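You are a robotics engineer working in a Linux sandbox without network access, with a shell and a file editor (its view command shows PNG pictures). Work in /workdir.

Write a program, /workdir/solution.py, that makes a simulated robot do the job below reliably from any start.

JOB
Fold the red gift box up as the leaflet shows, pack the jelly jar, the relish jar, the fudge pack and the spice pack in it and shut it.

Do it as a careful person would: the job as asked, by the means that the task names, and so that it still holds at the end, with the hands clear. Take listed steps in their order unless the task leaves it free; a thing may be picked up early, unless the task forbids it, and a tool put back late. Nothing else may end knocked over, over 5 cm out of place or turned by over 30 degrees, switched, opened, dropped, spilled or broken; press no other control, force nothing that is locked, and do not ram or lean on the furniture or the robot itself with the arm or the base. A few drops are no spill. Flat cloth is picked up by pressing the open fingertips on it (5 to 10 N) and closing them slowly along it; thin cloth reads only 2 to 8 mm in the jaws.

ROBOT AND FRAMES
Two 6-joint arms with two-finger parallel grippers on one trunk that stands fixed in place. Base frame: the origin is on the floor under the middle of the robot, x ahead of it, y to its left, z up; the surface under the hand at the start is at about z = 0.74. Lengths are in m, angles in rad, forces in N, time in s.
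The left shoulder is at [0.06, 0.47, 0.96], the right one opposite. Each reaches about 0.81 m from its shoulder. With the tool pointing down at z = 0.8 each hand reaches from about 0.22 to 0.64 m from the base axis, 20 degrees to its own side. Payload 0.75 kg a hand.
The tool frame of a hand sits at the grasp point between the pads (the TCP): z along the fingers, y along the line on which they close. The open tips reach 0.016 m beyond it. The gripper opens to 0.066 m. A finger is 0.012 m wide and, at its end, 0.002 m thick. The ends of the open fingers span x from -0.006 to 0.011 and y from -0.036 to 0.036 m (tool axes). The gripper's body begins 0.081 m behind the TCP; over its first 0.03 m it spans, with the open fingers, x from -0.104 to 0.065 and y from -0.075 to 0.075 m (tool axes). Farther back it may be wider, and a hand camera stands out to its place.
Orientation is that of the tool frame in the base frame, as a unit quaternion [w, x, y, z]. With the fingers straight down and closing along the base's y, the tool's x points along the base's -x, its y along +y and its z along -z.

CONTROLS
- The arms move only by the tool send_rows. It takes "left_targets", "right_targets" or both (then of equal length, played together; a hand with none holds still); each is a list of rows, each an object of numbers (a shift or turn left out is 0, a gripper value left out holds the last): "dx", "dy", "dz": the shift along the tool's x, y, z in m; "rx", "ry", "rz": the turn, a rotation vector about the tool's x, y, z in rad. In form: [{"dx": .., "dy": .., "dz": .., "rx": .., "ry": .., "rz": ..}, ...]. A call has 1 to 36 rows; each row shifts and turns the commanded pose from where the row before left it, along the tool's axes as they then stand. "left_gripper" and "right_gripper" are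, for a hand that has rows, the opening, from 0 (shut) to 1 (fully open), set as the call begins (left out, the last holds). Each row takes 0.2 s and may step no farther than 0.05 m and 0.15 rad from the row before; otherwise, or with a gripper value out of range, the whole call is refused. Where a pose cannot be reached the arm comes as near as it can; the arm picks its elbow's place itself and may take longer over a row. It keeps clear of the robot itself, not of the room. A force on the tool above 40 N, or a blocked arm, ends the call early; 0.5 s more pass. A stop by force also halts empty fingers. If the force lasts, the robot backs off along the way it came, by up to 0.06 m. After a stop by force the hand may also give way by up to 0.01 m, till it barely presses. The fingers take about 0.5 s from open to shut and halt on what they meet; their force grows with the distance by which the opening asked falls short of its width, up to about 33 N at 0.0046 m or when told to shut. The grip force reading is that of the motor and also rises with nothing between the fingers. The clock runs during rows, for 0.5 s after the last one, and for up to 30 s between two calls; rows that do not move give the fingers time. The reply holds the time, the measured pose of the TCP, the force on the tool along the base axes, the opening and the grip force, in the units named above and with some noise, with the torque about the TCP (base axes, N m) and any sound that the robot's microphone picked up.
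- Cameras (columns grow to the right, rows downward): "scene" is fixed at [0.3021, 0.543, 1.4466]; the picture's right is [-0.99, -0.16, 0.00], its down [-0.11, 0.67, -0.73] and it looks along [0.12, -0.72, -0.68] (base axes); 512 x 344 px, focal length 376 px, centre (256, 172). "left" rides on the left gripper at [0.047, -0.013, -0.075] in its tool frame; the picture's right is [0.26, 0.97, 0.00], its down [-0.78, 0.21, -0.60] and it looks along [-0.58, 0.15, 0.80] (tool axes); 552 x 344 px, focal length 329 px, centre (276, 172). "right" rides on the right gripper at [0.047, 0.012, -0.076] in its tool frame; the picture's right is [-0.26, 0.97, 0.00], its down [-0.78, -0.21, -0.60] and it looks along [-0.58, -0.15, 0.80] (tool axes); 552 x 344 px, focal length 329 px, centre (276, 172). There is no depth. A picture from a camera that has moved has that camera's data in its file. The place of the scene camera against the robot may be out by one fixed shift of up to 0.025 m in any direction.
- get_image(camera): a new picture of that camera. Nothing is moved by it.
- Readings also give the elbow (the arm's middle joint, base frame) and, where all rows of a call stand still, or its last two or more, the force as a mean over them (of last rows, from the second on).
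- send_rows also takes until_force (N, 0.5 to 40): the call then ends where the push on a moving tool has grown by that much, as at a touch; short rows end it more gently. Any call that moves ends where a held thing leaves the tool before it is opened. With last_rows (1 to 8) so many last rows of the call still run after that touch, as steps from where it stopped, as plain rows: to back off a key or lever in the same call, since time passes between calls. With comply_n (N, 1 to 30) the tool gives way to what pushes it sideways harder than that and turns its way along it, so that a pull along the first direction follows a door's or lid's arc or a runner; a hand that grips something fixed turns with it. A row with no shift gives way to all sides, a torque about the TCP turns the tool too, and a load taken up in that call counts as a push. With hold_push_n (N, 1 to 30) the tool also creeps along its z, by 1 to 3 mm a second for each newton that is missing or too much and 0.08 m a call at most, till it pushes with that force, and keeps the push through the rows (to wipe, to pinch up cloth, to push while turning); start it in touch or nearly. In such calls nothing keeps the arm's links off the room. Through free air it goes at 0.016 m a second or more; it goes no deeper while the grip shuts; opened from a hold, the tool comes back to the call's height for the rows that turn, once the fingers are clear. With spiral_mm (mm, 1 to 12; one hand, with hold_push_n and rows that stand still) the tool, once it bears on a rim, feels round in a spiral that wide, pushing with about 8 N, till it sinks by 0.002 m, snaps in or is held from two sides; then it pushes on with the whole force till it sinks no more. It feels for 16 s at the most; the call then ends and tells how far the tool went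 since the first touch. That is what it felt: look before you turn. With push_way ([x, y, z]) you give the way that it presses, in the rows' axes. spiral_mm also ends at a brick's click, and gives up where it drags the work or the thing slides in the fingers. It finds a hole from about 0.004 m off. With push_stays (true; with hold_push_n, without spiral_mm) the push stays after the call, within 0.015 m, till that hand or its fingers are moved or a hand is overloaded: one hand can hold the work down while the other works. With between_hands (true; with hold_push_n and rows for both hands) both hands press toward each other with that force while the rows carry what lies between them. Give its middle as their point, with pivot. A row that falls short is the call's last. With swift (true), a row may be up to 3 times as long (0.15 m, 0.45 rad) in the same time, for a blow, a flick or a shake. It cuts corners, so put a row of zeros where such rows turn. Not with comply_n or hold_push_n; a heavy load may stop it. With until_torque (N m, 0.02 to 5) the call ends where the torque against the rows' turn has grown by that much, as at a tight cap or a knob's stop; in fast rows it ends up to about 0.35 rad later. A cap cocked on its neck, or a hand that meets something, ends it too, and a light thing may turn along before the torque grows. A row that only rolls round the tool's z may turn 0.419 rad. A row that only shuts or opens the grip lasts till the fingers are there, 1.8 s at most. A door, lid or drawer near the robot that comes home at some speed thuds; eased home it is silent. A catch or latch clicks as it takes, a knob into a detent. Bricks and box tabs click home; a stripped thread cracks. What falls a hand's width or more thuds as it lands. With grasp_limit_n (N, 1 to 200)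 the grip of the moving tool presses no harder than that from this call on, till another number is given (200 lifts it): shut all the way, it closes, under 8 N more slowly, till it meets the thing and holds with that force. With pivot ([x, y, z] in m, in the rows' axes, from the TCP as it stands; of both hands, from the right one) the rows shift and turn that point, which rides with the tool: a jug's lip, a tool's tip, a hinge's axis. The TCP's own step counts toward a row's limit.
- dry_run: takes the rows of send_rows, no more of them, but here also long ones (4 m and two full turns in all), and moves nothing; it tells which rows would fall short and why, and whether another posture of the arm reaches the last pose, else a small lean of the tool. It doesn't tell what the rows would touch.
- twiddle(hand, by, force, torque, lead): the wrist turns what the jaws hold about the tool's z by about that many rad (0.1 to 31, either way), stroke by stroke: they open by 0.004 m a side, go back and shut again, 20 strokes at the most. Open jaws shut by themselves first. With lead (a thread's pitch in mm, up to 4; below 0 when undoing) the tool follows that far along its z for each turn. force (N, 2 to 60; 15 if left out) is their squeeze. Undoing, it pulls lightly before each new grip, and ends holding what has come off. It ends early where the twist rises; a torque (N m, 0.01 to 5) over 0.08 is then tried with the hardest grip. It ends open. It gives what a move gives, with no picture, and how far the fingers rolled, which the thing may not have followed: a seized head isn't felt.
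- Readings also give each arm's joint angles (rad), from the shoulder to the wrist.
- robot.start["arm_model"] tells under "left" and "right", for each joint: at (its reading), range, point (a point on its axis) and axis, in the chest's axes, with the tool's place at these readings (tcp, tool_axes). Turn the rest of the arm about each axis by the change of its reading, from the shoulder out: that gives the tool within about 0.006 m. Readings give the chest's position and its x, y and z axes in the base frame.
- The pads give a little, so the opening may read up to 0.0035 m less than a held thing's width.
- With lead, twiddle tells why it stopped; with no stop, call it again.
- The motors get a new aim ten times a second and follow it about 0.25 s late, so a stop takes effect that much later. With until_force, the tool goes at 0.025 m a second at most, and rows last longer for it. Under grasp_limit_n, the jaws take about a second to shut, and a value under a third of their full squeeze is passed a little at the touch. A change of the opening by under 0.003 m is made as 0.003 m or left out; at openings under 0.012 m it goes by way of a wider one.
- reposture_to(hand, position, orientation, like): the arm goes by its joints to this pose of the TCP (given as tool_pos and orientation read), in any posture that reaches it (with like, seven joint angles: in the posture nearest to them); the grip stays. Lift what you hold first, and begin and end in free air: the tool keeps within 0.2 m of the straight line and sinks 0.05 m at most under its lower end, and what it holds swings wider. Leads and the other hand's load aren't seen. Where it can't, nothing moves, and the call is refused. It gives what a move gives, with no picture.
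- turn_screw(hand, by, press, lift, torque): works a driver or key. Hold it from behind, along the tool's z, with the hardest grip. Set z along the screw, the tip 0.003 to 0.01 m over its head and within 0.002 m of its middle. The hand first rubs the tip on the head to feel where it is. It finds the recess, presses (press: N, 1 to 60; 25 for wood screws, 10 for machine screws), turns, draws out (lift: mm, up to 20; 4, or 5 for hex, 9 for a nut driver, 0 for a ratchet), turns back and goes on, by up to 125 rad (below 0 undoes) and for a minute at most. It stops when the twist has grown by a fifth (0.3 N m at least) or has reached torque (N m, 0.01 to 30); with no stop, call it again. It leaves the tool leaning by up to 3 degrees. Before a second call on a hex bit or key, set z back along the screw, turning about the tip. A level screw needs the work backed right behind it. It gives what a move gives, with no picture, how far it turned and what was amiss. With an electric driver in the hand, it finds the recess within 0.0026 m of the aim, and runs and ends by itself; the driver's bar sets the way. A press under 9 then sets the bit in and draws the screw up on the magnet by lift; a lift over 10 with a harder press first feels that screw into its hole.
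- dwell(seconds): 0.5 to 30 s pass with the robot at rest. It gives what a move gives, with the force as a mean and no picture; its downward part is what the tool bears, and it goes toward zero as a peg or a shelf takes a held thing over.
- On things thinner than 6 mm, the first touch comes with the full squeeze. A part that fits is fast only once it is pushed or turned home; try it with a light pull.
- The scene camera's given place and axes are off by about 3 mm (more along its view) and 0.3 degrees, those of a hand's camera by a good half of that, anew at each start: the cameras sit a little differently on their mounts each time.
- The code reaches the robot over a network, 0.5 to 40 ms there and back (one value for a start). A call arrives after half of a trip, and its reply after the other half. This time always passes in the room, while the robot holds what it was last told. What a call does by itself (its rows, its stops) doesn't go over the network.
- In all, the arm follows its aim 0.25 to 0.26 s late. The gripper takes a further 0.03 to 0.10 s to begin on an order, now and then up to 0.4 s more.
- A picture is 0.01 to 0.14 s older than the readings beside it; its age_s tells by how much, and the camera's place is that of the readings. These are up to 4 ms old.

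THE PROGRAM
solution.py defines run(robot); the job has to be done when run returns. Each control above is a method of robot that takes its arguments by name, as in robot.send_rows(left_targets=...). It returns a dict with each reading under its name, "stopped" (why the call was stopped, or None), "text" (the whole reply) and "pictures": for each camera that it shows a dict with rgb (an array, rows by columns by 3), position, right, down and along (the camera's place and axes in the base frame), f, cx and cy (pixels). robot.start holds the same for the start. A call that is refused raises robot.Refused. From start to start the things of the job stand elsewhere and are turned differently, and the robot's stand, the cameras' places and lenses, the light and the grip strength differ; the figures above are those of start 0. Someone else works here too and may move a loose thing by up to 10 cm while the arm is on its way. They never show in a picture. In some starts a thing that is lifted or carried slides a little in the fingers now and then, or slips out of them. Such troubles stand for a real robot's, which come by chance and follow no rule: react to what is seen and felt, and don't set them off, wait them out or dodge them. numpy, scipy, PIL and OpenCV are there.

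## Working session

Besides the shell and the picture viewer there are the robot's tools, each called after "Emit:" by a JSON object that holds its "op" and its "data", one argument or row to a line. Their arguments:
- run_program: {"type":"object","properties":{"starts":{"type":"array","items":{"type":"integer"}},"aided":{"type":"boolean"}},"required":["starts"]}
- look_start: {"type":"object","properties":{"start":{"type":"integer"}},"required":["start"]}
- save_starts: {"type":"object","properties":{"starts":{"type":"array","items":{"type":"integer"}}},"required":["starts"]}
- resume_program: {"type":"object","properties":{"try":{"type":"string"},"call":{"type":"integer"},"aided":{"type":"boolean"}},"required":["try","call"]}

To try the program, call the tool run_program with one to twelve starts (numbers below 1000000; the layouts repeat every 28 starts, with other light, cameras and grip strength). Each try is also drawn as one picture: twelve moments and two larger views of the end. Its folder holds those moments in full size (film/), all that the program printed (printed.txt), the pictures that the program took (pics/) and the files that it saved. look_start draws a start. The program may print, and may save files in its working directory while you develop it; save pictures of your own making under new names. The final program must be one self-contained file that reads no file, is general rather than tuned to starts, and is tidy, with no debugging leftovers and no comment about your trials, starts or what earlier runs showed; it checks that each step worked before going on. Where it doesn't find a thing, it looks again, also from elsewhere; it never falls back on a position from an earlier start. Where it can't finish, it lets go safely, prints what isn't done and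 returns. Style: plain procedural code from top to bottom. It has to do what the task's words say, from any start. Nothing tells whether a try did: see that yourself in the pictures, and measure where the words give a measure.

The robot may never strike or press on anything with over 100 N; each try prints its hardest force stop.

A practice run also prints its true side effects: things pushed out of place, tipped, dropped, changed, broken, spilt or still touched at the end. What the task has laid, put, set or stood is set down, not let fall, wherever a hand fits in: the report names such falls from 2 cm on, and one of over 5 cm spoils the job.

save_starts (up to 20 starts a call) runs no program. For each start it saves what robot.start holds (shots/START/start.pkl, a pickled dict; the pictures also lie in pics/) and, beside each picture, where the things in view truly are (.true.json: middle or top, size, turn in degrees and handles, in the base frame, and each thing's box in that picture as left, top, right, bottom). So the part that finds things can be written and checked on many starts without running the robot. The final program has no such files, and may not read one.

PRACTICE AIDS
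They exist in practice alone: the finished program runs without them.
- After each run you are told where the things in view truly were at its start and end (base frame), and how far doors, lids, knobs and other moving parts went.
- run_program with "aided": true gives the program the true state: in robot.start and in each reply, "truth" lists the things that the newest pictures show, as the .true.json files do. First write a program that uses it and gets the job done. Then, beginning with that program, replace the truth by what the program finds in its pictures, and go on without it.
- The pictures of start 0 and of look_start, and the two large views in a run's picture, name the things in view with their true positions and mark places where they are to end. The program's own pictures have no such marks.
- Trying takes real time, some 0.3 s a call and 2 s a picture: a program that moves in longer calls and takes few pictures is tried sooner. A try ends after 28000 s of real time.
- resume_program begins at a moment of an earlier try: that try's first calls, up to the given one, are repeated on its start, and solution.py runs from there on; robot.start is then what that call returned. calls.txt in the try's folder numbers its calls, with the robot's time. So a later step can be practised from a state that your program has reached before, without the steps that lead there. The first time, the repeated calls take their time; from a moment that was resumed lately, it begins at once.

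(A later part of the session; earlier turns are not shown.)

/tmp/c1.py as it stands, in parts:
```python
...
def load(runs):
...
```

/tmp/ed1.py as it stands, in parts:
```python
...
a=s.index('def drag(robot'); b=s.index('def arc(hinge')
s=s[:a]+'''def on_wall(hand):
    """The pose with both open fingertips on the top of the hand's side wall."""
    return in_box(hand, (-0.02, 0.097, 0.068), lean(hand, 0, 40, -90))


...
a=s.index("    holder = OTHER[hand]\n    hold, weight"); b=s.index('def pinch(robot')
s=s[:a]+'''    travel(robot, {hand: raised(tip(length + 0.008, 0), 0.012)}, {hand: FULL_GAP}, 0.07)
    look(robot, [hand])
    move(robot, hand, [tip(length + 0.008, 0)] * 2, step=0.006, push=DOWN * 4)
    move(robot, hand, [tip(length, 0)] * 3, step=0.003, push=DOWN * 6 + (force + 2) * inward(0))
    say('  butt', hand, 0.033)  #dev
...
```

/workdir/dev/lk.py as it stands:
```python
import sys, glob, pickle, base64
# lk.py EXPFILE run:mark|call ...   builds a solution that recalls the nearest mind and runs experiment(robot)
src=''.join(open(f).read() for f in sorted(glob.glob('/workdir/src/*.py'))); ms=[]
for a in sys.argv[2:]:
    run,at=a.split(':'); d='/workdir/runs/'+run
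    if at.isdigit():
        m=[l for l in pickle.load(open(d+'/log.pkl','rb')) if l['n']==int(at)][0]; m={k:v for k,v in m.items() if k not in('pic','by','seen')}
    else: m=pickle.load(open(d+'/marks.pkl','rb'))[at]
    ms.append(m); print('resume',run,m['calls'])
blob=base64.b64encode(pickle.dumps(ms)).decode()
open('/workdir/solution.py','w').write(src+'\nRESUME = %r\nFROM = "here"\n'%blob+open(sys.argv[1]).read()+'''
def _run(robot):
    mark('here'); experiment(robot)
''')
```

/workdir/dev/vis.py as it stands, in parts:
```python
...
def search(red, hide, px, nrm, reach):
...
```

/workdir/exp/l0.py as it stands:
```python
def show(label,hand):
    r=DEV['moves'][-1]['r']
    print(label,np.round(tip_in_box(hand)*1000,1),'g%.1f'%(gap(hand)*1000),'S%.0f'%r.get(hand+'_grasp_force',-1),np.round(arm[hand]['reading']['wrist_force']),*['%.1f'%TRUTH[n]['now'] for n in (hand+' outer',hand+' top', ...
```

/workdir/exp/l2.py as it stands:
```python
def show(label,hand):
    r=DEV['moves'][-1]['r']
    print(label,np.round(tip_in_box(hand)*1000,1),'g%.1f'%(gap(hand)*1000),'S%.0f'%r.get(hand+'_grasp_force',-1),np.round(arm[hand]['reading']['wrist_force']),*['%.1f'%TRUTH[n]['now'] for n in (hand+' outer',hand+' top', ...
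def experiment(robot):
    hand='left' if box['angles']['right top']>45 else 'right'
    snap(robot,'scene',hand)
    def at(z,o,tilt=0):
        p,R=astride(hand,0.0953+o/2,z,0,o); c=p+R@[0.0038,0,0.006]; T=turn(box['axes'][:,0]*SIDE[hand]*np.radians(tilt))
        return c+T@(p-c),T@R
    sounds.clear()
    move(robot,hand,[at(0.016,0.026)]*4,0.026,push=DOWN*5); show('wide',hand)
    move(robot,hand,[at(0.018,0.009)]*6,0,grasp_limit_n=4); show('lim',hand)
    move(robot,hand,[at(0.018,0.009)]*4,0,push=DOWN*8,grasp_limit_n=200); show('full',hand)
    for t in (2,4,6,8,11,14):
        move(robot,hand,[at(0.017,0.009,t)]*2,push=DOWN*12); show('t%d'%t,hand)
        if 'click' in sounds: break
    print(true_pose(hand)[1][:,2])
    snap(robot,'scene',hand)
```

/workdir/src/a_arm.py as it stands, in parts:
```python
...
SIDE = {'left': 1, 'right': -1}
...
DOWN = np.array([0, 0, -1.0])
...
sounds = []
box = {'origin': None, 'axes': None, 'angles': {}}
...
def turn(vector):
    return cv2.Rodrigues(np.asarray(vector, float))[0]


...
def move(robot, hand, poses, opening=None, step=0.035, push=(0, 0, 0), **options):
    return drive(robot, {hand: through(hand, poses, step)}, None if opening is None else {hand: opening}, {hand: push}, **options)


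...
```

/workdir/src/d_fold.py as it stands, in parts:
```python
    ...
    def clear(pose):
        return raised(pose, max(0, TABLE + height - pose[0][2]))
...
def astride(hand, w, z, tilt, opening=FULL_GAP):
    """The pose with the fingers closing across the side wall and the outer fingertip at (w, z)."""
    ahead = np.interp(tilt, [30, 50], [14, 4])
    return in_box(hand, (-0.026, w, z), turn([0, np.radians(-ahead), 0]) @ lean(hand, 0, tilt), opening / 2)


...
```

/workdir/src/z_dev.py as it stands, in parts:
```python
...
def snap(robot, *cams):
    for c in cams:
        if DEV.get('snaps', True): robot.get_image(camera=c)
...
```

```bash
cd /workdir; sed -n '/== rears/,/== right/p' runs/054_start13/dev.txt | cut -c1-140 | grep -v "butt\|  up"; for s in 15 18; do sed -n '/down 202/,/== right/p' runs/054_start$s/dev.txt | cut -c1-140 | head -12; done
```

```text
215 417s == rears front=87 back=69? | 426 2 742 y1 t0
   see 218 look share 0.82 err [-0.6  1.4 -0.6] rbe+7
   see 225 look share 0.84 err [-0.7  1.9 -0.1] rbe+7 *ri+0
   see 233 look share 0.82 err [-0.9  2.5 -0.1] rbe+7 *ro+1 *ri+3
233 446s == router back=69 ro=28 rt=4 ri=6 | 427 4 742 y1 t0
237 449s   let go [-66.5  75.4  91.8] g40.0 [ 8. -8. -7.] front=84 back=70? ro=28 rt=4 ri=6 | 428 1 741 y1 t0
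   see 242 look share 0.84 err [-1.8  2.2  0.2] *back+1 rbe+7
245 462s   pinch [90.2 66.3 72.2] g1.9 [-3.  1.  3.] front=84? back=70 ro=29 rt=4 ri=6 | 428 0 742 y1 t0
   see 248 look share 0.78 err [-0.4  3.4 -0.3] rbe+7
248 464s == held front=84? back=82 lid=4 ro=29 rt=4 ri=6 | 426 2 742 y3 t0
249 466s   under [-31.5 217.5  55.5] g66.0 [-7. -2.  6.] front=84? back=82 lid=4 ro=34 rt=4 ri=6 | 426 2 742 y3 t0
251 470s   over [-35.6 114.7 115.4] g66.0 [-2. -3. -4.] front=84? back=83 lid=4 ro=75 rt=10 ri=11 | 426 2 742 y3 t0
253 472s   over [-36.6  75.3  98. ] g66.0 [-8. -8.  6.] front=84? back=83 lid=4 rt=21 ri=22 | 425 2 741 y3 t0
255 474s   over [-33.8  53.8  70.1] g66.0 [-7. -9.  5.] front=84 back=83 lid=4 rfe=98 rbe=96 rt=69 ri=22 | 425 2 741 y3 t0
257 475s   down 202 [-32.1  50.   55.1] g54.2 [-7. -8.  5.] front=84 back=83 lid=4 rbe=94 rt=80 ri=30 | 426 2 741 y3 t0
259 476s   down 225 [-27.8  57.8  36. ] g41.2 [ -8. -10.   5.] front=84 back=84 lid=3 rfe=94 rbe=94 rt=84 ri=52 | 426 3 741 y2 t0
261 477s   down 248 [-28.   72.7  22.1] g26.4 [-6. -9.  4.] front=84 back=84 lid=3 rt=87 ri=74 | 427 5 741 y2 t0
262 480s == rolled front=84 lid=2 rt=86 ri=75 | 426 4 741 y3 t0
264 482s   pinched [-26.7  95.1  13.1] g8.4 [-2. -2. -6.] front=84 lid=2 rt=69 ri=111 | 426 4 742 y4 t0
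268 486s   slid [-26.7  96.    4.1] g8.7 [-3.  0. 16.] front=83 lid=2 rt=69 ri=111 | 426 3 741 y4 t0
270 490s   pinched [-28.7  96.8  23.5] g8.4 [ 1.  4. -2.] front=83 lid=2 rt=69 ri=111 | 426 2 743 y4 t1
274 495s   slid [-28.2  97.2   4. ] g8.7 [3. 6. 7.] front=83 lid=2 rt=69 ri=111 | 425 2 741 y5 t0
276 498s   pinched [-28.9  97.1  22.9] g8.4 [ 3.  4. -3.] front=83 lid=2 rt=70 ri=110 | 424 2 743 y4 t1
280 503s   slid [-28.6  97.    4. ] g8.7 [-4. -4.  7.] front=84 lid=2 rt=74 ri=106 | 424 2 741 y4 t0
282 507s   pinched [-27.9  96.9  23.4] g8.4 [ 0.  1. -2.] front=84 lid=2 rt=73 ri=107 | 424 2 743 y4 t1
   ! call 284 ['<lambda>', 'lock_side', 'move'] ['heard: click, click']
286 512s   slid [-28.6  97.5   3.9] g8.7 [-2.  1. 21.] front=85 lid=2 rt=80 ri=100 | 423 1 741 y4 t0
286 512s == right front=85 lid=2 rt=80 ri=100 | 423 1 741 y4 t0
262 464s   down 202 [-32.3  49.2  54.2] g54.2 [ -9. -10.   4.] front=85 back=86 lfe=84? rt=94 ri=18 | 435 8 741 y4 t0
264 465s   down 225 [-28.2  55.4  36.6] g40.3 [ -7. -10.   5.] front=86 back=86 lfe=84? rt=99 ri=38 | 435 8 741 y4 t0
266 466s   down 248 [-26.   68.3  26. ] g25.4 [ -7. -10.   8.] front=86 back=86 lfe=84? rt=98 ri=61 | 436 10 741 y3 t0
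267 468s == rolled front=86 lid=2 lfe=84 rt=99 ri=61 | 435 10 741 y4 t0
269 471s   pinched [-26.1  83.7  21.8] g22.6 [ 1.  6. -1.] front=86 lid=2 lfe=84 rt=91 ri=72 | 435 9 741 y4 t0
273 475s   slid [-26.3  83.4  12. ] g23.6 [-0.  4. 22.] front=86 lid=2 lfe=84 rt=88 ri=78 | 434 9 741 y4 t0
   ! call 274 ['<lambda>', 'lock_side', 'move'] ['stopped in row 7 (right hand): the held thing left the tool; the commanded pose is now the
277 481s   pinched [-29.   95.   23.3] g8.4 [11. 17. -3.] front=86 lid=2 lfe=84 rt=69 ri=111 | 433 5 743 y5 t1
281 486s   slid [-28.7  94.8   5.3] g8.4 [-3. -1.  8.] front=86 lid=2 lfe=84 rt=70 ri=110 | 432 5 741 y5 t0
283 490s   pinched [-28.6  95.5  22.6] g8.4 [ 0.  1. -4.] front=86 lid=2 lfe=84 rt=69 ri=111 | 432 5 744 y5 t1
287 494s   slid [-28.3  95.    5.7] g8.4 [ -9. -11.   4.] front=86 lid=2 lfe=84 rt=72 ri=108 | 432 5 742 y5 t0
289 498s   pinched [-28.9  96.3  24. ] g8.4 [ 2.  3. -4.] front=86 lfe=84 rt=78 ri=102 | 432 4 742 y5 t0
233 440s   down 202 [-31.   51.3  55.8] g54.1 [-9. -8.  5.] back=86 rfe=99 rt=95 ri=13 | 425 3 741 y2 t0
235 442s   down 225 [-26.4  57.3  38. ] g42.1 [-7. -9.  6.] back=86 rfe=94 rt=97 ri=37 | 427 6 741 y1 t0
237 443s   down 248 [-23.9  71.   25.8] g27.3 [-6. -8.  3.] back=86 rt=98 ri=61 | 428 8 741 y1 t0
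238 445s == rolled lid=2 rt=98 ri=62 | 428 8 741 y2 t0
240 448s   pinched [-25.8  97.8  10.1] g8.3 [ 4.  8. -8.] front=86 lid=2 rt=69 ri=111 | 427 3 742 y3 t0
244 452s   slid [-25.3  97.6   5.6] g8.4 [-2. -2. 18.] front=85 lid=2 rt=69 ri=111 | 427 4 741 y4 t0
246 455s   pinched [-25.3  97.1  25.8] g8.3 [ 1. -0. -1.] front=85 lid=2 rt=69 ri=111 | 426 4 742 y3 t0
250 460s   slid [-27.8  97.1   5.6] g8.4 [-2. -0. 10.] front=85 lid=2 rt=70 ri=110 | 425 4 741 y3 t0
252 464s   pinched [-25.5  97.8  24.3] g8.3 [ 0.  0. -2.] front=85 lid=2 rt=69 ri=111 | 424 3 743 y3 t1
   ! call 254 ['<lambda>', 'lock_side', 'move'] ['heard: click, click']
256 469s   slid [-26.5  97.6   5.4] g8.4 [-6. -4.  8.] front=86 lid=2 rt=80 ri=100 | 424 3 741 y3 t0
256 469s == right front=86 lid=2 rt=80 ri=100 | 424 3 741 y3 t0
```

```bash
cd /workdir; cat exp/l0.py - > exp/l2.py <<'E'
def experiment(robot):
    hand='left' if box['angles']['right top']>45 else 'right'
    snap(robot,'scene',hand)
    def at(z,o,tilt=0):
        p,R=astride(hand,0.0953+o/2,z,0,o); c=p+R@[0.0038,0,0.006]; T=turn(box['axes'][:,0]*SIDE[hand]*np.radians(tilt))
        return c+T@(p-c),T@R
    sounds.clear()
    move(robot,hand,[at(0.016,0.026)]*3,0.026,push=DOWN*3); show('wide',hand)
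    move(robot,hand,[at(0.016,0.013)]*3,0.013); show('13',hand)
    move(robot,hand,[at(0.05,0.013)]*2,step=0.01); show('up',hand)
    move(robot,hand,[at(0.05,0.009)]*5,0,grasp_limit_n=12); show('lim',hand)
    for z,f in ((0.049,8),(0.047,14),(0.045,18),(0.043,20),(0.041,20),(0.038,20),(0.035,20)):
        move(robot,hand,[at(z,0.009)]*2,push=DOWN*f); show('z',hand)
        if 'click' in sounds: break
    snap(robot,'scene',hand)
E
python3 dev/lk.py exp/l2.py 054_start7:349 054_start13:rolled 054_start15:rolled 054_start9:rolled 054_start18:rolled >/dev/null
```

```text
(no output)
```

Emit:
{"op": "resume_program", "data": {
  "try": "054_start13",
  "call": 262,
  "aided": true
}}

```text
start 13: the program ran to its end; ended at 495 s after 17 calls; force stops 0; side effects: gift box lid is still touched; gift box right side is still touched; gift box right inner is still touched; picture: runs/058_start13/film.png
truly, at the start (base frame, m): red gift box middle [0.273, 0.051, 0.741], turned -96.0 degrees; jelly jar middle [0.529, 0.206, 0.76], turned 178.0 degrees; red gift box inside top [0.277, 0.051, 0.743], turned -96.0 degrees; relish jar middle [0.546, -0.205, 0.76], turned 164.0 degrees; fudge pack middle [0.491, 0.297, 0.75], turned 91.0 degrees; spice pack middle [0.362, -0.266, 0.75], turned 132.0 degrees; red gift box right back ear middle [0.355, -0.082, 0.741], turned to 0.0 degrees (shut 90.0, open 0.0); red gift box right inner wall middle [0.252, -0.15, 0.741], turned to 0.0 degrees (shut 90.0, open 0.0); red gift box right outer wall middle [0.26, -0.079, 0.741], turned to 0.0 degrees (shut 90.0, open 0.0); red gift box right lid wing middle [0.453, -0.08, 0.741], turned to 0.0 degrees (shut 90.0, open 0.0); red gift box left back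 ear middle [0.381, 0.164, 0.741], turned to 0.0 degrees (shut 90.0, open 0.0); red gift box back wall middle [0.37, 0.041, 0.741], turned to -0.0 degrees (shut 90.0, open 0.0); red gift box left wall top middle [0.291, 0.217, 0.741], turned to 0.0 degrees (shut 90.0, open 0.0); red gift box left outer wall middle [0.287, 0.181, 0.741], turned to 0.0 degrees (shut 90.0, open 0.0); red gift box left inner wall middle [0.294, 0.252, 0.741], turned to 0.0 degrees (shut 90.0, open 0.0); red gift box left lid wing middle [0.476, 0.142, 0.741], turned to 0.0 degrees (shut 90.0, open 0.0)
truly, at the end (base frame, m): red gift box middle [0.426, 0.003, 0.741], turned -86.0 degrees; jelly jar middle [0.602, 0.3, 0.76], turned -170.0 degrees; red gift box inside top [0.43, 0.003, 0.743], turned -86.0 degrees; relish jar middle [0.589, -0.296, 0.76], turned 112.0 degrees; fudge pack middle [0.508, 0.346, 0.75], turned 10.0 degrees; spice pack middle [0.578, -0.2, 0.75], turned 122.0 degrees; red gift box right front ear middle [0.395, -0.095, 0.775], turned to 89.6 degrees (shut 90.0, open 0.0); red gift box right inner wall middle [0.433, -0.089, 0.777], turned to 109.9 degrees (shut 90.0, open 0.0); red gift box right outer wall middle [0.434, -0.095, 0.774], turned to 90.0 degrees (shut 90.0, open 0.0); red gift box right wall top middle [0.433, -0.092, 0.808], turned to 70.2 degrees (shut 90.0, open 0.0); red gift box left lid wing middle [0.477, 0.118, 0.87], turned to 0.4 degrees (shut 90.0, open 0.0); red gift box left back ear middle [0.454, 0.1, 0.772], turned to 90.2 degrees (shut 90.0, open 0.0); red gift box lid middle [0.485, 0.007, 0.869], turned to 1.8 degrees (shut 90.0, open 0.0); red gift box back wall middle [0.489, 0.007, 0.774], turned to 91.3 degrees (shut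 90.0, open 0.0); red gift box front wall middle [0.359, -0.002, 0.774], turned to 84.3 degrees (shut 90.0, open 0.0); red gift box left front ear middle [0.381, 0.095, 0.775], turned to 89.6 degrees (shut 90.0, open 0.0)
truly, parts that move: red gift box right back ear turns from 90 (shut) to 0 (open) degrees: 0 at the start, 0 to 0 on the way, 0 at the end; red gift box right inner wall turns from 90 (shut) to 0 (open) degrees: 0 at the start, 0 to 110.9 on the way, 109.9 at the end; red gift box right outer wall turns from 90 (shut) to 0 (open) degrees: 0 at the start, 0 to 90 on the way, 90 at the end; red gift box right lid wing turns from 90 (shut) to 0 (open) degrees: 0 at the start, 0 to 0 on the way, 0 at the end; red gift box left back ear turns from 90 (shut) to 0 (open) degrees: 0 at the start, 0 to 90.3 on the way, 90.2 at the end; red gift box back wall turns from 90 (shut) to 0 (open) degrees: -0 at the start, -0 to 91.3 on the way, 91.3 at the end; red gift box left wall top turns from 90 (shut) to 0 (open) degrees: 0 at the start, 0 to 0 on the way, 0 at the end; red gift box left outer wall turns from 90 (shut) to 0 (open) degrees: 0 at the start, 0 to 0 on the way, 0 at the end
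wide [-28.8  88.9  14.7] g26.7 S2 [5. 8. 5.] 89.0 87.4 77.9 84.3 91.2 [426.   4. 741.] 
13 [-26.9  94.3  15. ] g13.0 S1 [ 8. 11. -5.] 89.8 69.5 107.8 84.3 91.3 [427.   4. 742.] 
up [-29.9  95.   43.3] g13.3 S1 [ 1.  3. -9.] 89.5 68.6 104.2 84.3 91.3 [426.   3. 743.] 
lim [-28.9  96.2  44. ] g8.7 S14 [ 3.  5. -1.] 90.0 69.1 110.9 84.3 91.3 [427.   2. 743.] 
z [-30.4  96.3  41.7] g8.7 S14 [2. 7. 6.] 90.0 69.1 110.9 84.3 91.3 [426.   3. 742.] 
z [-30.8  96.6  41.2] g8.7 S13 [-0.  2. 13.] 90.0 69.1 110.9 84.3 91.3 [426.   3. 741.] 
z [-30.7  96.6  41. ] g8.7 S14 [-4. -5. 17.] 90.0 69.3 110.7 84.3 91.3 [426.   3. 741.] 
z [-30.5  96.5  40. ] g8.7 S14 [-1. -2. 21.] 90.0 69.6 110.4 84.3 91.3 [426.   3. 741.] 
z [-30.4  96.3  36.6] g9.0 S14 [-0.  2. 21.] 90.0 69.8 110.2 84.3 91.3 [426.   3. 741.] 
z [-30.2  96.7  34.6] g8.7 S14 [-2. -2. 22.] 90.0 70.0 110.0 84.3 91.3 [426.   3. 741.] 
z [-30.   96.5  31.8] g9.0 S14 [-1. -1. 22.] 90.0 70.1 109.9 84.3 91.3 [426.   3. 741.]
```

```bash
cd /workdir; python3 - <<'E'
import pickle,cv2,numpy as np
L=pickle.load(open('runs/054_start13/log.pkl','rb'))
print([(l['n'],l['cam']) for l in L if 200<l['n']<300 and l['cam']!='scene'])
ims=[]
for n in (218,268):
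    l=[l for l in L if l['n']==n][0]; ims.append(cv2.resize(cv2.imdecode(l['pic']['rgb'],1)[...,::-1],None,fx=1.8,fy=1.8,interpolation=cv2.INTER_CUBIC))
cv2.imwrite('v/a.png',np.vstack(ims))
E
```

```text
[(215, 'right'), (218, 'right'), (222, 'right'), (225, 'right'), (233, 'right'), (237, 'left'), (241, 'left'), (242, 'right'), (248, 'right'), (268, 'right'), (274, 'right'), (280, 'right'), (286, 'right'), (292, 'left'), (295, 'left'), (299, 'left')]
```

View /workdir/v/a.png

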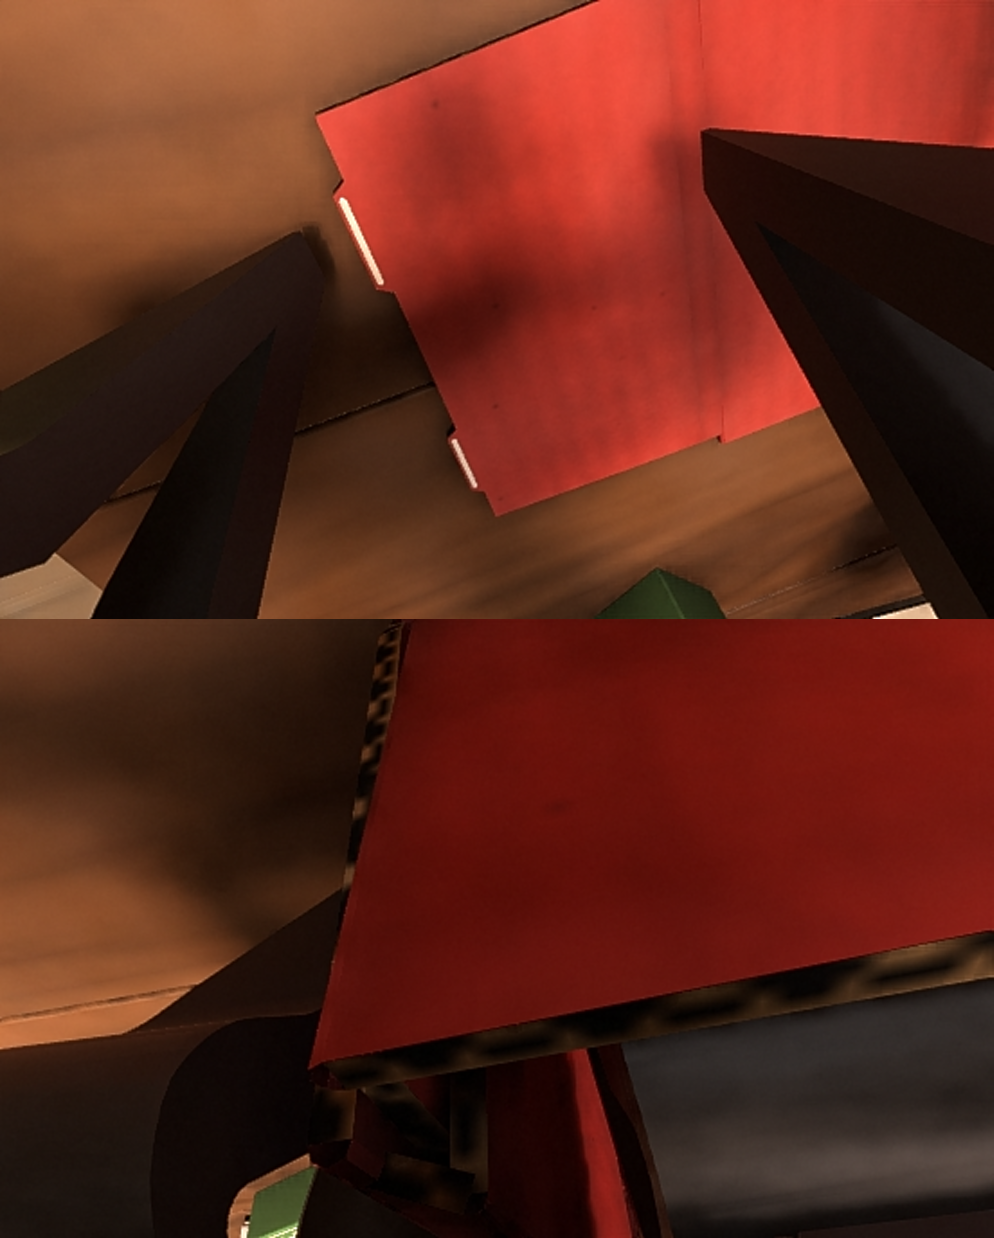

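```bash
cd /workdir; cat exp/l0.py - > exp/l2.py <<'E'
def experiment(robot):
    hand='left' if box['angles']['right top']>45 else 'right'
    snap(robot,'scene',hand)
    def at(z,o,tilt=0):
        p,R=astride(hand,0.0953+o/2,z,0,o); c=p+R@[0.0038,0,0.006]; T=turn(box['axes'][:,0]*SIDE[hand]*np.radians(tilt))
        return c+T@(p-c),T@R
    sounds.clear()
    move(robot,hand,[at(0.018,0.026)]*3,0.026,push=DOWN*3); show('wide',hand)
    move(robot,hand,[at(0.020,0.013)]*3,0.013); show('13',hand)
    move(robot,hand,[at(0.018,0.009)]*6,0,push=DOWN*4,grasp_limit_n=4); show('lim',hand)
    for k in range(14):
        move(robot,hand,[at(0.018-0.0007*k,0.009)]*3,push=DOWN*8); show('z',hand)
        if 'click' in sounds: break
    snap(robot,'scene',hand)
E
python3 dev/lk.py exp/l2.py 054_start7:349 054_start13:rolled 054_start15:rolled 054_start9:rolled 054_start18:rolled >/dev/null
```

```text
(no output)
```

Emit:
{"op": "resume_program", "data": {
  "try": "054_start13",
  "call": 262,
  "aided": true
}}

```text
start 13: the program ran to its end; ended at 503 s after 23 calls; force stops 0; side effects: gift box is still touched; gift box lid is still touched; gift box right side is still touched; gift box right inner is still touched; gift box front is still touched; picture: runs/059_start13/film.png
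truly, at the start (base frame, m): red gift box middle [0.273, 0.051, 0.741], turned -96.0 degrees; jelly jar middle [0.529, 0.206, 0.76], turned 178.0 degrees; red gift box inside top [0.277, 0.051, 0.743], turned -96.0 degrees; relish jar middle [0.546, -0.205, 0.76], turned 164.0 degrees; fudge pack middle [0.491, 0.297, 0.75], turned 91.0 degrees; spice pack middle [0.362, -0.266, 0.75], turned 132.0 degrees; red gift box right back ear middle [0.355, -0.082, 0.741], turned to 0.0 degrees (shut 90.0, open 0.0); red gift box right inner wall middle [0.252, -0.15, 0.741], turned to 0.0 degrees (shut 90.0, open 0.0); red gift box right outer wall middle [0.26, -0.079, 0.741], turned to 0.0 degrees (shut 90.0, open 0.0); red gift box right lid wing middle [0.453, -0.08, 0.741], turned to 0.0 degrees (shut 90.0, open 0.0); red gift box left back ear middle [0.381, 0.164, 0.741], turned to 0.0 degrees (shut 90.0, open 0.0); red gift box back wall middle [0.37, 0.041, 0.741], turned to -0.0 degrees (shut 90.0, open 0.0); red gift box left wall top middle [0.291, 0.217, 0.741], turned to 0.0 degrees (shut 90.0, open 0.0); red gift box left outer wall middle [0.287, 0.181, 0.741], turned to 0.0 degrees (shut 90.0, open 0.0); red gift box left inner wall middle [0.294, 0.252, 0.741], turned to 0.0 degrees (shut 90.0, open 0.0); red gift box left lid wing middle [0.476, 0.142, 0.741], turned to 0.0 degrees (shut 90.0, open 0.0)
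truly, at the end (base frame, m): red gift box middle [0.427, 0.003, 0.741], turned -86.0 degrees; jelly jar middle [0.602, 0.3, 0.76], turned -170.0 degrees; red gift box inside top [0.431, 0.003, 0.743], turned -86.0 degrees; relish jar middle [0.589, -0.296, 0.76], turned 112.0 degrees; fudge pack middle [0.508, 0.346, 0.75], turned 10.0 degrees; spice pack middle [0.578, -0.2, 0.75], turned 122.0 degrees; red gift box right front ear middle [0.394, -0.095, 0.776], turned to 89.6 degrees (shut 90.0, open 0.0); red gift box right outer wall middle [0.434, -0.095, 0.774], turned to 90.0 degrees (shut 90.0, open 0.0); red gift box right inner wall middle [0.433, -0.089, 0.777], turned to 110.7 degrees (shut 90.0, open 0.0); red gift box left lid wing middle [0.478, 0.118, 0.87], turned to 0.4 degrees (shut 90.0, open 0.0); red gift box right wall top middle [0.433, -0.092, 0.808], turned to 69.3 degrees (shut 90.0, open 0.0); red gift box left back ear middle [0.454, 0.1, 0.772], turned to 90.2 degrees (shut 90.0, open 0.0); red gift box lid middle [0.486, 0.007, 0.869], turned to 1.8 degrees (shut 90.0, open 0.0); red gift box back wall middle [0.49, 0.007, 0.774], turned to 91.3 degrees (shut 90.0, open 0.0); red gift box front wall middle [0.359, -0.002, 0.774], turned to 83.2 degrees (shut 90.0, open 0.0); red gift box left front ear middle [0.381, 0.095, 0.776], turned to 89.6 degrees (shut 90.0, open 0.0)
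truly, parts that move: red gift box right back ear turns from 90 (shut) to 0 (open) degrees: 0 at the start, 0 to 0 on the way, 0 at the end; red gift box right inner wall turns from 90 (shut) to 0 (open) degrees: 0 at the start, 0 to 110.7 on the way, 110.7 at the end; red gift box right outer wall turns from 90 (shut) to 0 (open) degrees: 0 at the start, 0 to 90 on the way, 90 at the end; red gift box right lid wing turns from 90 (shut) to 0 (open) degrees: 0 at the start, 0 to 0 on the way, 0 at the end; red gift box left back ear turns from 90 (shut) to 0 (open) degrees: 0 at the start, 0 to 90.3 on the way, 90.2 at the end; red gift box back wall turns from 90 (shut) to 0 (open) degrees: -0 at the start, -0 to 91.3 on the way, 91.3 at the end; red gift box left wall top turns from 90 (shut) to 0 (open) degrees: 0 at the start, 0 to 0 on the way, 0 at the end; red gift box left outer wall turns from 90 (shut) to 0 (open) degrees: 0 at the start, 0 to 0 on the way, 0 at the end
wide [-28.9  89.8  16.7] g26.7 S2 [ 6. 10.  5.] 89.0 87.2 78.2 84.3 91.2 [426.   4. 741.] 
13 [-27.6  94.9  16.8] g13.0 S1 [10. 14. -7.] 89.8 69.5 107.6 84.3 91.3 [427.   3. 742.] 
lim [-27.8  95.1  16.6] g10.5 S5 [2. 4. 9.] 89.9 69.4 108.8 84.3 91.3 [427.   3. 741.] 
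z [-27.5  95.   16.1] g10.5 S5 [3. 5. 9.] 89.9 69.4 108.9 84.3 91.3 [427.   3. 741.] 
z [-28.2  95.   14.7] g10.5 S5 [-2. -1.  9.] 89.9 69.4 109.0 84.3 91.3 [427.   3. 741.] 
z [-28.3  95.   14.5] g10.5 S5 [ 0.  0. 10.] 89.9 69.4 109.1 84.3 91.3 [427.   3. 741.] 
z [-28.2  95.2  13.5] g10.5 S4 [0. 1. 9.] 89.9 69.4 109.1 84.3 91.3 [427.   3. 741.] 
z [-28.5  95.4  12. ] g10.5 S5 [-3. -1.  9.] 89.9 69.4 109.3 84.3 91.3 [427.   3. 741.] 
z [-28.9  95.2  10.7] g10.5 S5 [-0.  1.  9.] 89.9 69.3 109.3 84.3 91.3 [427.   3. 741.] 
z [-29.   95.2  10.4] g10.2 S4 [-0.  0. 10.] 89.9 69.3 109.4 84.1 91.3 [427.   3. 741.] 
z [-28.7  95.3   9.7] g10.2 S5 [-0.  1. 10.] 89.9 69.3 109.5 83.6 91.3 [427.   3. 741.] 
z [-29.   95.3   8.7] g10.2 S5 [-1.  0. 10.] 89.9 69.3 109.5 83.4 91.3 [427.   3. 741.] 
z [-29.1  95.5   8.1] g10.2 S4 [-2. -3. 11.] 89.9 69.2 109.7 83.3 91.3 [427.   3. 741.] 
z [-28.5  96.    7. ] g9.3 S2 [-2. -2. 11.] 90.0 69.3 110.7 83.2 91.3 [427.   3. 741.] 
z [-28.3  96.    6.3] g9.6 S2 [-2. -1. 11.] 90.0 69.3 110.7 83.2 91.3 [427.   3. 741.] 
z [-28.   96.    5.2] g9.6 S2 [0. 2. 8.] 90.0 69.3 110.7 83.2 91.3 [427.   3. 741.] 
z [-28.1  96.    4.7] g9.6 S3 [-2. -2.  8.] 90.0 69.3 110.7 83.2 91.3 [427.   3. 741.]
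```

```bash
cd /workdir; cat > /tmp/t1.py <<'E'
import pickle,glob,re,numpy as np
for d in sorted(glob.glob('/workdir/runs/054_start*'))+['/workdir/runs/053_start2']:
    t=open(d+'/dev.txt').read().split('\n'); M={m['n']:m for m in pickle.load(open(d+'/moves.pkl','rb'))}
    clicks=[int(l.split()[2]) for l in t if 'click' in l and l.startswith('   !')]
    side='right'
    for l in t:
        if '== right' in l: side='left'
        if '  pinched' in l:
            n=int(l.split()[0]); w=re.search(r'\[\s*(\S+)\s+(\S+)\s+(\S+)\s*\]',l).groups()
            s=' | '.join('S%2.0f g%.1f z%5.1f F%3.0f%s'%(M[k]['r'][side+'_grasp_force'],M[k]['r'][side+'_finger_gap']*1000,(M[k]['r'][side+'_tool_pos'][2]-M[n]['r'][side+'_tool_pos'][2])*1000,M[k]['r'][side+'_wrist_force'][2],'*' if k in clicks else ' ') for k in range(n,n+4) if k in M)
            print(d.split('start')[-1].rjust(2),side[0],'u%.0f w%.0f z%2.0f'%tuple(map(float,w)),s)
E
python3 /tmp/t1.py
```

```text
11 r u-27 w94 z17 S33 g8.3 z  0.0 F -3  | S 7 g8.9 z  0.0 F  0  | S 6 g9.3 z -3.7 F 27* | S33 g8.4 z -3.8 F 29 
11 l u-26 w95 z17 S33 g8.3 z  0.0 F -2  | S 7 g8.9 z  0.2 F -2  | S 6 g9.3 z -3.2 F 30* | S33 g8.5 z -3.3 F 29 
13 r u-27 w95 z13 S22 g8.4 z  0.0 F -6  | S 6 g9.0 z  0.2 F -5  | S 4 g9.3 z -9.0 F 15  | S22 g8.7 z -9.0 F 16 
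13 r u-29 w97 z24 S22 g8.4 z  0.0 F -2  | S10 g8.7 z  0.3 F -2  | S 8 g9.3 z-19.4 F 20  | S22 g8.7 z-19.5 F  7 
13 r u-29 w97 z23 S22 g8.4 z  0.0 F -3  | S12 g8.7 z  0.3 F -1  | S12 g9.0 z-18.8 F 26  | S22 g8.7 z-18.9 F  7 
13 r u-28 w97 z23 S22 g8.4 z  0.0 F -2  | S 8 g9.0 z  0.4 F -1  | S 6 g9.3 z-19.5 F 21* | S22 g8.7 z-19.5 F 21 
13 l u-26 w94 z17 S22 g8.4 z  0.0 F -2  | S 6 g9.0 z  0.0 F -3  | S 4 g9.6 z-11.9 F 13* | S22 g8.7 z-12.0 F 16 
14 r u-27 w96 z16 S33 g8.3 z  0.0 F -4  | S 8 g8.9 z  0.0 F -4  | S 6 g9.3 z-12.0 F 11* | S33 g8.3 z-12.2 F 15 
14 l u-28 w92 z14 S33 g8.1 z  0.0 F -5  | S 7 g8.9 z  0.4 F -6  | S 6 g9.2 z -6.3 F 17  | S33 g8.3 z -6.5 F 19 
14 l u-30 w93 z22 S33 g8.3 z  0.0 F -5  | S12 g8.7 z  0.4 F -5  | S 9 g9.0 z-18.4 F 18* | S33 g8.3 z-18.4 F  1 
15 r u-26 w84 z22 S22 g22.6 z  0.0 F -1  | S 6 g22.9 z  0.0 F -1  | S 6 g25.7 z -9.6 F 16  | S21 g23.6 z -9.9 F 22 
15 r u-29 w95 z23 S26 g8.4 z  0.0 F -3  | S 9 g8.7 z  0.2 F -3  | S10 g9.0 z-18.3 F 19  | S26 g8.4 z-18.1 F  8 
15 r u-29 w96 z23 S26 g8.4 z  0.0 F -4  | S14 g8.7 z  0.4 F -3  | S12 g9.0 z-17.1 F 22  | S26 g8.4 z-16.9 F  4 
15 r u-29 w96 z24 S25 g8.4 z  0.0 F -4  | S 9 g9.0 z  0.3 F -3  | S 8 g9.0 z-18.7 F 19* | S26 g8.4 z-18.7 F 18 
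15 l u-25 w86 z25 S25 g22.6 z  0.0 F  4  | S 7 g23.2 z  0.1 F  2  | S 6 g26.4 z-10.3 F 21  | S24 g23.2 z-10.6 F 27 
15 l u-29 w95 z24 S26 g8.4 z  0.0 F -3  | S 9 g9.0 z  0.3 F -2  | S 9 g9.0 z-18.0 F 19  | S26 g8.4 z-18.0 F  3 
17 r u-24 w94 z20 S25 g8.3 z  0.0 F -0  | S 6 g9.0 z  0.1 F  0  | S 5 g9.2 z-15.5 F 14* | S30 g8.5 z-15.6 F 15 
17 l u-29 w92 z16 S30 g8.3 z  0.0 F -1  | S 6 g9.0 z  0.0 F -1  | S 5 g9.2 z-11.3 F 14* | S30 g8.3 z-11.3 F 15 
18 r u-26 w98 z10 S33 g8.3 z  0.0 F -8  | S 7 g8.9 z  0.2 F -7  | S 6 g9.2 z -4.5 F 19  | S33 g8.4 z -4.5 F 18 
18 r u-25 w97 z26 S33 g8.3 z  0.0 F -1  | S12 g8.7 z  0.3 F -2  | S 9 g8.9 z-20.1 F 23  | S33 g8.4 z-20.1 F 10 
18 r u-26 w98 z24 S33 g8.3 z  0.0 F -2  | S15 g8.5 z  0.2 F  0  | S12 g8.9 z-18.9 F 25* | S33 g8.4 z-18.9 F  8 
18 l u-24 w93 z21 S19 g8.5 z  0.0 F  1  | S20 g8.4 z  0.0 F  0  | S20 g8.5 z -5.8 F 25* | S20 g8.5 z -6.6 F 25 
20 r u-26 w92 z20 S13 g8.6 z  0.0 F -0  | S14 g8.6 z  0.0 F  0  | S15 g8.9 z -6.9 F 23* | S14 g8.7 z -8.0 F 23 
20 l u-28 w90 z21 S33 g8.2 z  0.0 F -0  | S 7 g8.9 z -0.2 F -1  | S 6 g9.3 z-11.7 F 16* | S32 g8.4 z-12.0 F 19 
21 r u-28 w92 z16 S24 g8.4 z  0.0 F -3  | S 6 g8.9 z  0.1 F -3  | S 5 g9.3 z -9.5 F 16* | S24 g8.6 z -9.6 F 18 
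21 l u-28 w94 z13 S24 g8.4 z  0.0 F -4  | S 7 g8.9 z  0.2 F -5  | S 5 g9.3 z -8.6 F 15* | S24 g8.6 z -8.7 F 16 
 4 r u-23 w91 z23 S32 g8.2 z  0.0 F  0  | S 6 g9.0 z -0.2 F  2  | S 6 g9.4 z-18.0 F 12* | S33 g8.2 z-18.0 F 13 
 4 l u-25 w94 z17 S32 g8.2 z  0.0 F -3  | S 8 g9.0 z  0.1 F -2  | S 6 g9.4 z-13.0 F 16* | S33 g8.2 z-13.1 F 16 
 7 r u-26 w92 z18 S32 g8.3 z  0.0 F -1  | S 7 g8.8 z  0.0 F  1  | S 6 g9.4 z -8.5 F 18* | S33 g8.6 z -8.6 F 23 
 7 l u-29 w93 z12 S33 g8.3 z  0.0 F -8  | S 8 g8.8 z  0.5 F -6  | S 6 g9.4 z -5.6 F 16  | S33 g8.3 z -5.8 F 17 
 7 l u-28 w94 z26 S33 g8.3 z  0.0 F -3  | S12 g8.6 z  0.2 F -3  | S 8 g9.1 z-22.6 F 17  | S33 g8.3 z-22.8 F  3 
 7 l u-28 w94 z24 S33 g8.3 z  0.0 F -3  | S14 g8.6 z  0.5 F -3  | S12 g8.8 z-20.5 F 20  | S33 g8.3 z-20.6 F  4 
 7 l u-28 w95 z24 S32 g8.3 z  0.0 F -3  | S 9 g8.8 z  0.5 F -3  | S 6 g9.1 z-20.9 F 16  | S33 g8.3 z-21.0 F 18 
 9 r u-28 w92 z17 S27 g8.4 z  0.0 F -2  | S 7 g8.8 z  0.1 F -3  | S 5 g9.5 z -9.3 F 17  | S30 g8.6 z -9.5 F 21 
 9 r u-34 w98 z14 S31 g8.4 z  0.0 F-18  | S11 g8.8 z  1.1 F-16  | S 9 g8.8 z-11.0 F 28  | S31 g8.6 z-11.1 F 10 
 9 r u-29 w96 z24 S31 g8.1 z  0.0 F -3  | S14 g8.6 z  0.3 F -2  | S11 g8.8 z-20.6 F 22* | S31 g8.4 z-20.7 F  5 
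 9 l u-24 w95 z20 S25 g8.6 z  0.0 F  0  | S 7 g8.8 z  0.0 F -0  | S 6 g9.7 z -9.4 F 20* | S31 g8.6 z-10.0 F 22 
```

```bash
cd /workdir; cat exp/l0.py - > exp/l2.py <<'E'
def experiment(robot):
    hand='left' if box['angles']['right top']>45 else 'right'
    snap(robot,'scene',hand)
    def at(z,o,tilt=0):
        p,R=astride(hand,0.0953+o/2,z,0,o); c=p+R@[0.0038,0,-0.01]; T=turn(box['axes'][:,0]*SIDE[hand]*np.radians(tilt))
        return c+T@(p-c),T@R
    sounds.clear()
    move(robot,hand,[at(0.018,0.026)]*3,0.026,push=DOWN*3); show('wide',hand)
    move(robot,hand,[at(0.020,0.009)]*4,0,push=DOWN*3,grasp_limit_n=200); show('full',hand)
    move(robot,hand,[at(0.020,0.009)]*3,0,push=DOWN*3,grasp_limit_n=8); show('lim',hand)
    for t in (-1,-2,-3,-4,-5,-7):
        move(robot,hand,[at(0.020,0.009,t)]*2,push=DOWN*5); show('t%d'%t,hand)
    for k in range(6):
        move(robot,hand,[at(0.020-0.0015*k,0.009,-4)]*3,push=DOWN*13); show('z',hand)
        if 'click' in sounds: break
    snap(robot,'scene',hand)
E
python3 dev/lk.py exp/l2.py 054_start7:349 054_start13:rolled 054_start15:rolled 054_start9:rolled 054_start18:rolled >/dev/null
```

```text
(no output)
```

Emit:
{"op": "resume_program", "data": {
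  "try": "054_start13",
  "call": 262,
  "aided": true
}}

```text
start 13: the program ran to its end; ended at 497 s after 19 calls; force stops 0; side effects: gift box lid is still touched; gift box right side is still touched; gift box right inner is still touched; gift box front is still touched; picture: runs/060_start13/film.png
truly, at the start (base frame, m): red gift box middle [0.273, 0.051, 0.741], turned -96.0 degrees; jelly jar middle [0.529, 0.206, 0.76], turned 178.0 degrees; red gift box inside top [0.277, 0.051, 0.743], turned -96.0 degrees; relish jar middle [0.546, -0.205, 0.76], turned 164.0 degrees; fudge pack middle [0.491, 0.297, 0.75], turned 91.0 degrees; spice pack middle [0.362, -0.266, 0.75], turned 132.0 degrees; red gift box right back ear middle [0.355, -0.082, 0.741], turned to 0.0 degrees (shut 90.0, open 0.0); red gift box right inner wall middle [0.252, -0.15, 0.741], turned to 0.0 degrees (shut 90.0, open 0.0); red gift box right outer wall middle [0.26, -0.079, 0.741], turned to 0.0 degrees (shut 90.0, open 0.0); red gift box right lid wing middle [0.453, -0.08, 0.741], turned to 0.0 degrees (shut 90.0, open 0.0); red gift box left back ear middle [0.381, 0.164, 0.741], turned to 0.0 degrees (shut 90.0, open 0.0); red gift box back wall middle [0.37, 0.041, 0.741], turned to -0.0 degrees (shut 90.0, open 0.0); red gift box left wall top middle [0.291, 0.217, 0.741], turned to 0.0 degrees (shut 90.0, open 0.0); red gift box left outer wall middle [0.287, 0.181, 0.741], turned to 0.0 degrees (shut 90.0, open 0.0); red gift box left inner wall middle [0.294, 0.252, 0.741], turned to 0.0 degrees (shut 90.0, open 0.0); red gift box left lid wing middle [0.476, 0.142, 0.741], turned to 0.0 degrees (shut 90.0, open 0.0)
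truly, at the end (base frame, m): red gift box middle [0.425, 0.003, 0.741], turned -86.0 degrees; jelly jar middle [0.602, 0.3, 0.76], turned -170.0 degrees; red gift box inside top [0.429, 0.003, 0.743], turned -86.0 degrees; relish jar middle [0.589, -0.296, 0.76], turned 112.0 degrees; fudge pack middle [0.508, 0.346, 0.75], turned 10.0 degrees; spice pack middle [0.578, -0.2, 0.75], turned 122.0 degrees; red gift box right front ear middle [0.392, -0.095, 0.775], turned to 89.6 degrees (shut 90.0, open 0.0); red gift box right outer wall middle [0.431, -0.095, 0.774], turned to 89.8 degrees (shut 90.0, open 0.0); red gift box right inner wall middle [0.431, -0.089, 0.776], turned to 103.4 degrees (shut 90.0, open 0.0); red gift box right wall top middle [0.431, -0.092, 0.807], turned to 76.8 degrees (shut 90.0, open 0.0); red gift box left lid wing middle [0.476, 0.118, 0.87], turned to 0.4 degrees (shut 90.0, open 0.0); red gift box left back ear middle [0.453, 0.1, 0.772], turned to 90.2 degrees (shut 90.0, open 0.0); red gift box lid middle [0.484, 0.007, 0.869], turned to 2.1 degrees (shut 90.0, open 0.0); red gift box back wall middle [0.488, 0.007, 0.774], turned to 91.2 degrees (shut 90.0, open 0.0); red gift box front wall middle [0.358, -0.002, 0.774], turned to 84.1 degrees (shut 90.0, open 0.0); red gift box left front ear middle [0.38, 0.095, 0.775], turned to 89.6 degrees (shut 90.0, open 0.0)
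truly, parts that move: red gift box right back ear turns from 90 (shut) to 0 (open) degrees: 0 at the start, 0 to 0 on the way, 0 at the end; red gift box right inner wall turns from 90 (shut) to 0 (open) degrees: 0 at the start, 0 to 110.9 on the way, 103.4 at the end; red gift box right outer wall turns from 90 (shut) to 0 (open) degrees: 0 at the start, 0 to 90 on the way, 89.8 at the end; red gift box right lid wing turns from 90 (shut) to 0 (open) degrees: 0 at the start, 0 to 0 on the way, 0 at the end; red gift box left back ear turns from 90 (shut) to 0 (open) degrees: 0 at the start, 0 to 90.3 on the way, 90.2 at the end; red gift box back wall turns from 90 (shut) to 0 (open) degrees: -0 at the start, -0 to 91.2 on the way, 91.2 at the end; red gift box left wall top turns from 90 (shut) to 0 (open) degrees: 0 at the start, 0 to 0 on the way, 0 at the end; red gift box left outer wall turns from 90 (shut) to 0 (open) degrees: 0 at the start, 0 to 0 on the way, 0 at the end
wide [-28.9  89.8  16.7] g26.7 S2 [ 6. 10.  5.] 89.0 87.2 78.2 84.3 91.2 [426.   4. 741.] 
full [-28.   95.4  18. ] g8.4 S21 [ 8. 12. -0.] 90.0 69.2 110.9 84.3 91.2 [426.   3. 741.] 
lim [-28.1  95.5  18. ] g8.7 S10 [ 4.  6. -0.] 90.0 69.2 110.8 84.3 91.2 [426.   3. 742.] 
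t-1 [-27.9  95.4  17.9] g8.7 S9 [4. 7. 6.] 90.0 69.4 110.6 84.3 91.2 [426.   3. 741.] 
t-2 [-28.1  95.3  17.8] g8.7 S10 [ 8. 13.  0.] 90.0 69.6 110.5 84.3 91.2 [426.   3. 741.] 
t-3 [-27.9  95.2  17.6] g9.0 S9 [ 6. 10.  1.] 90.0 69.6 110.4 84.3 91.2 [426.   3. 741.] 
t-4 [-27.9  95.1  17.6] g9.0 S10 [ 8. 12. -0.] 90.0 69.6 110.4 84.3 91.2 [426.   3. 741.] 
t-5 [-27.9  94.9  17.5] g9.3 S9 [ 7. 10. -0.] 90.0 69.7 110.4 84.3 91.2 [426.   3. 741.] 
t-7 [-28.1  94.9  17.2] g9.6 S9 [ 5.  8. -0.] 90.0 69.7 110.4 84.3 91.2 [426.   3. 741.] 
z [-28.9  95.7  15.6] g9.3 S9 [-4. -3. 12.] 89.9 73.2 107.0 84.3 91.2 [425.   3. 741.] 
z [-29.1  95.6  12.9] g9.3 S8 [ 3.  4. 14.] 89.9 74.0 106.1 84.3 91.2 [425.   3. 741.] 
z [-29.4  95.8  11.7] g9.3 S9 [-1.  1. 13.] 89.8 74.8 105.4 84.3 91.2 [425.   3. 741.] 
z [-29.5  95.7  10. ] g9.0 S9 [ 2.  4. 14.] 89.8 75.5 104.7 84.3 91.2 [425.   3. 741.] 
z [-29.6  95.6   8.9] g9.0 S8 [ 2.  4. 13.] 89.8 76.2 104.1 84.3 91.2 [425.   3. 741.] 
z [-29.6  95.9   6.9] g9.0 S8 [ 0.  1. 14.] 89.8 76.8 103.4 84.1 91.2 [425.   3. 741.]
```

```bash
cd /workdir; cat exp/l0.py - > exp/l2.py <<'E'
def experiment(robot):
    hand='left' if box['angles']['right top']>45 else 'right'
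    snap(robot,'scene',hand)
    def at(z,o,tilt=0):
        p,R=astride(hand,0.0953+o/2,z,0,o); c=p+R@[0.0038,0,0.012]; T=turn(box['axes'][:,0]*SIDE[hand]*np.radians(tilt))
        return c+T@(p-c),T@R
    sounds.clear()
    move(robot,hand,[at(0.016,0.026)]*3,0.026,push=DOWN*4); show('wide',hand)
    for rep in range(3):
        move(robot,hand,[at(0.017,0.009,-7)]*4,0,push=DOWN*4,grasp_limit_n=200 if rep==0 else 4); show('back',hand)
        move(robot,hand,[at(0.017,0.009,-7)]*3,0,push=DOWN*8,grasp_limit_n=200); show('full',hand)
        for t in (-4,-1,2,5,8,10):
            move(robot,hand,[at(0.017,0.009,t)]*2,push=DOWN*12); show('t%d'%t,hand)
            if 'click' in sounds: return
        move(robot,hand,[at(0.017,0.009,10)]*3,0,push=DOWN*4,grasp_limit_n=4); show('lim',hand)
E
python3 dev/lk.py exp/l2.py 054_start7:349 054_start13:rolled 054_start15:rolled 054_start9:rolled 054_start18:rolled >/dev/null
```

```text
(no output)
```

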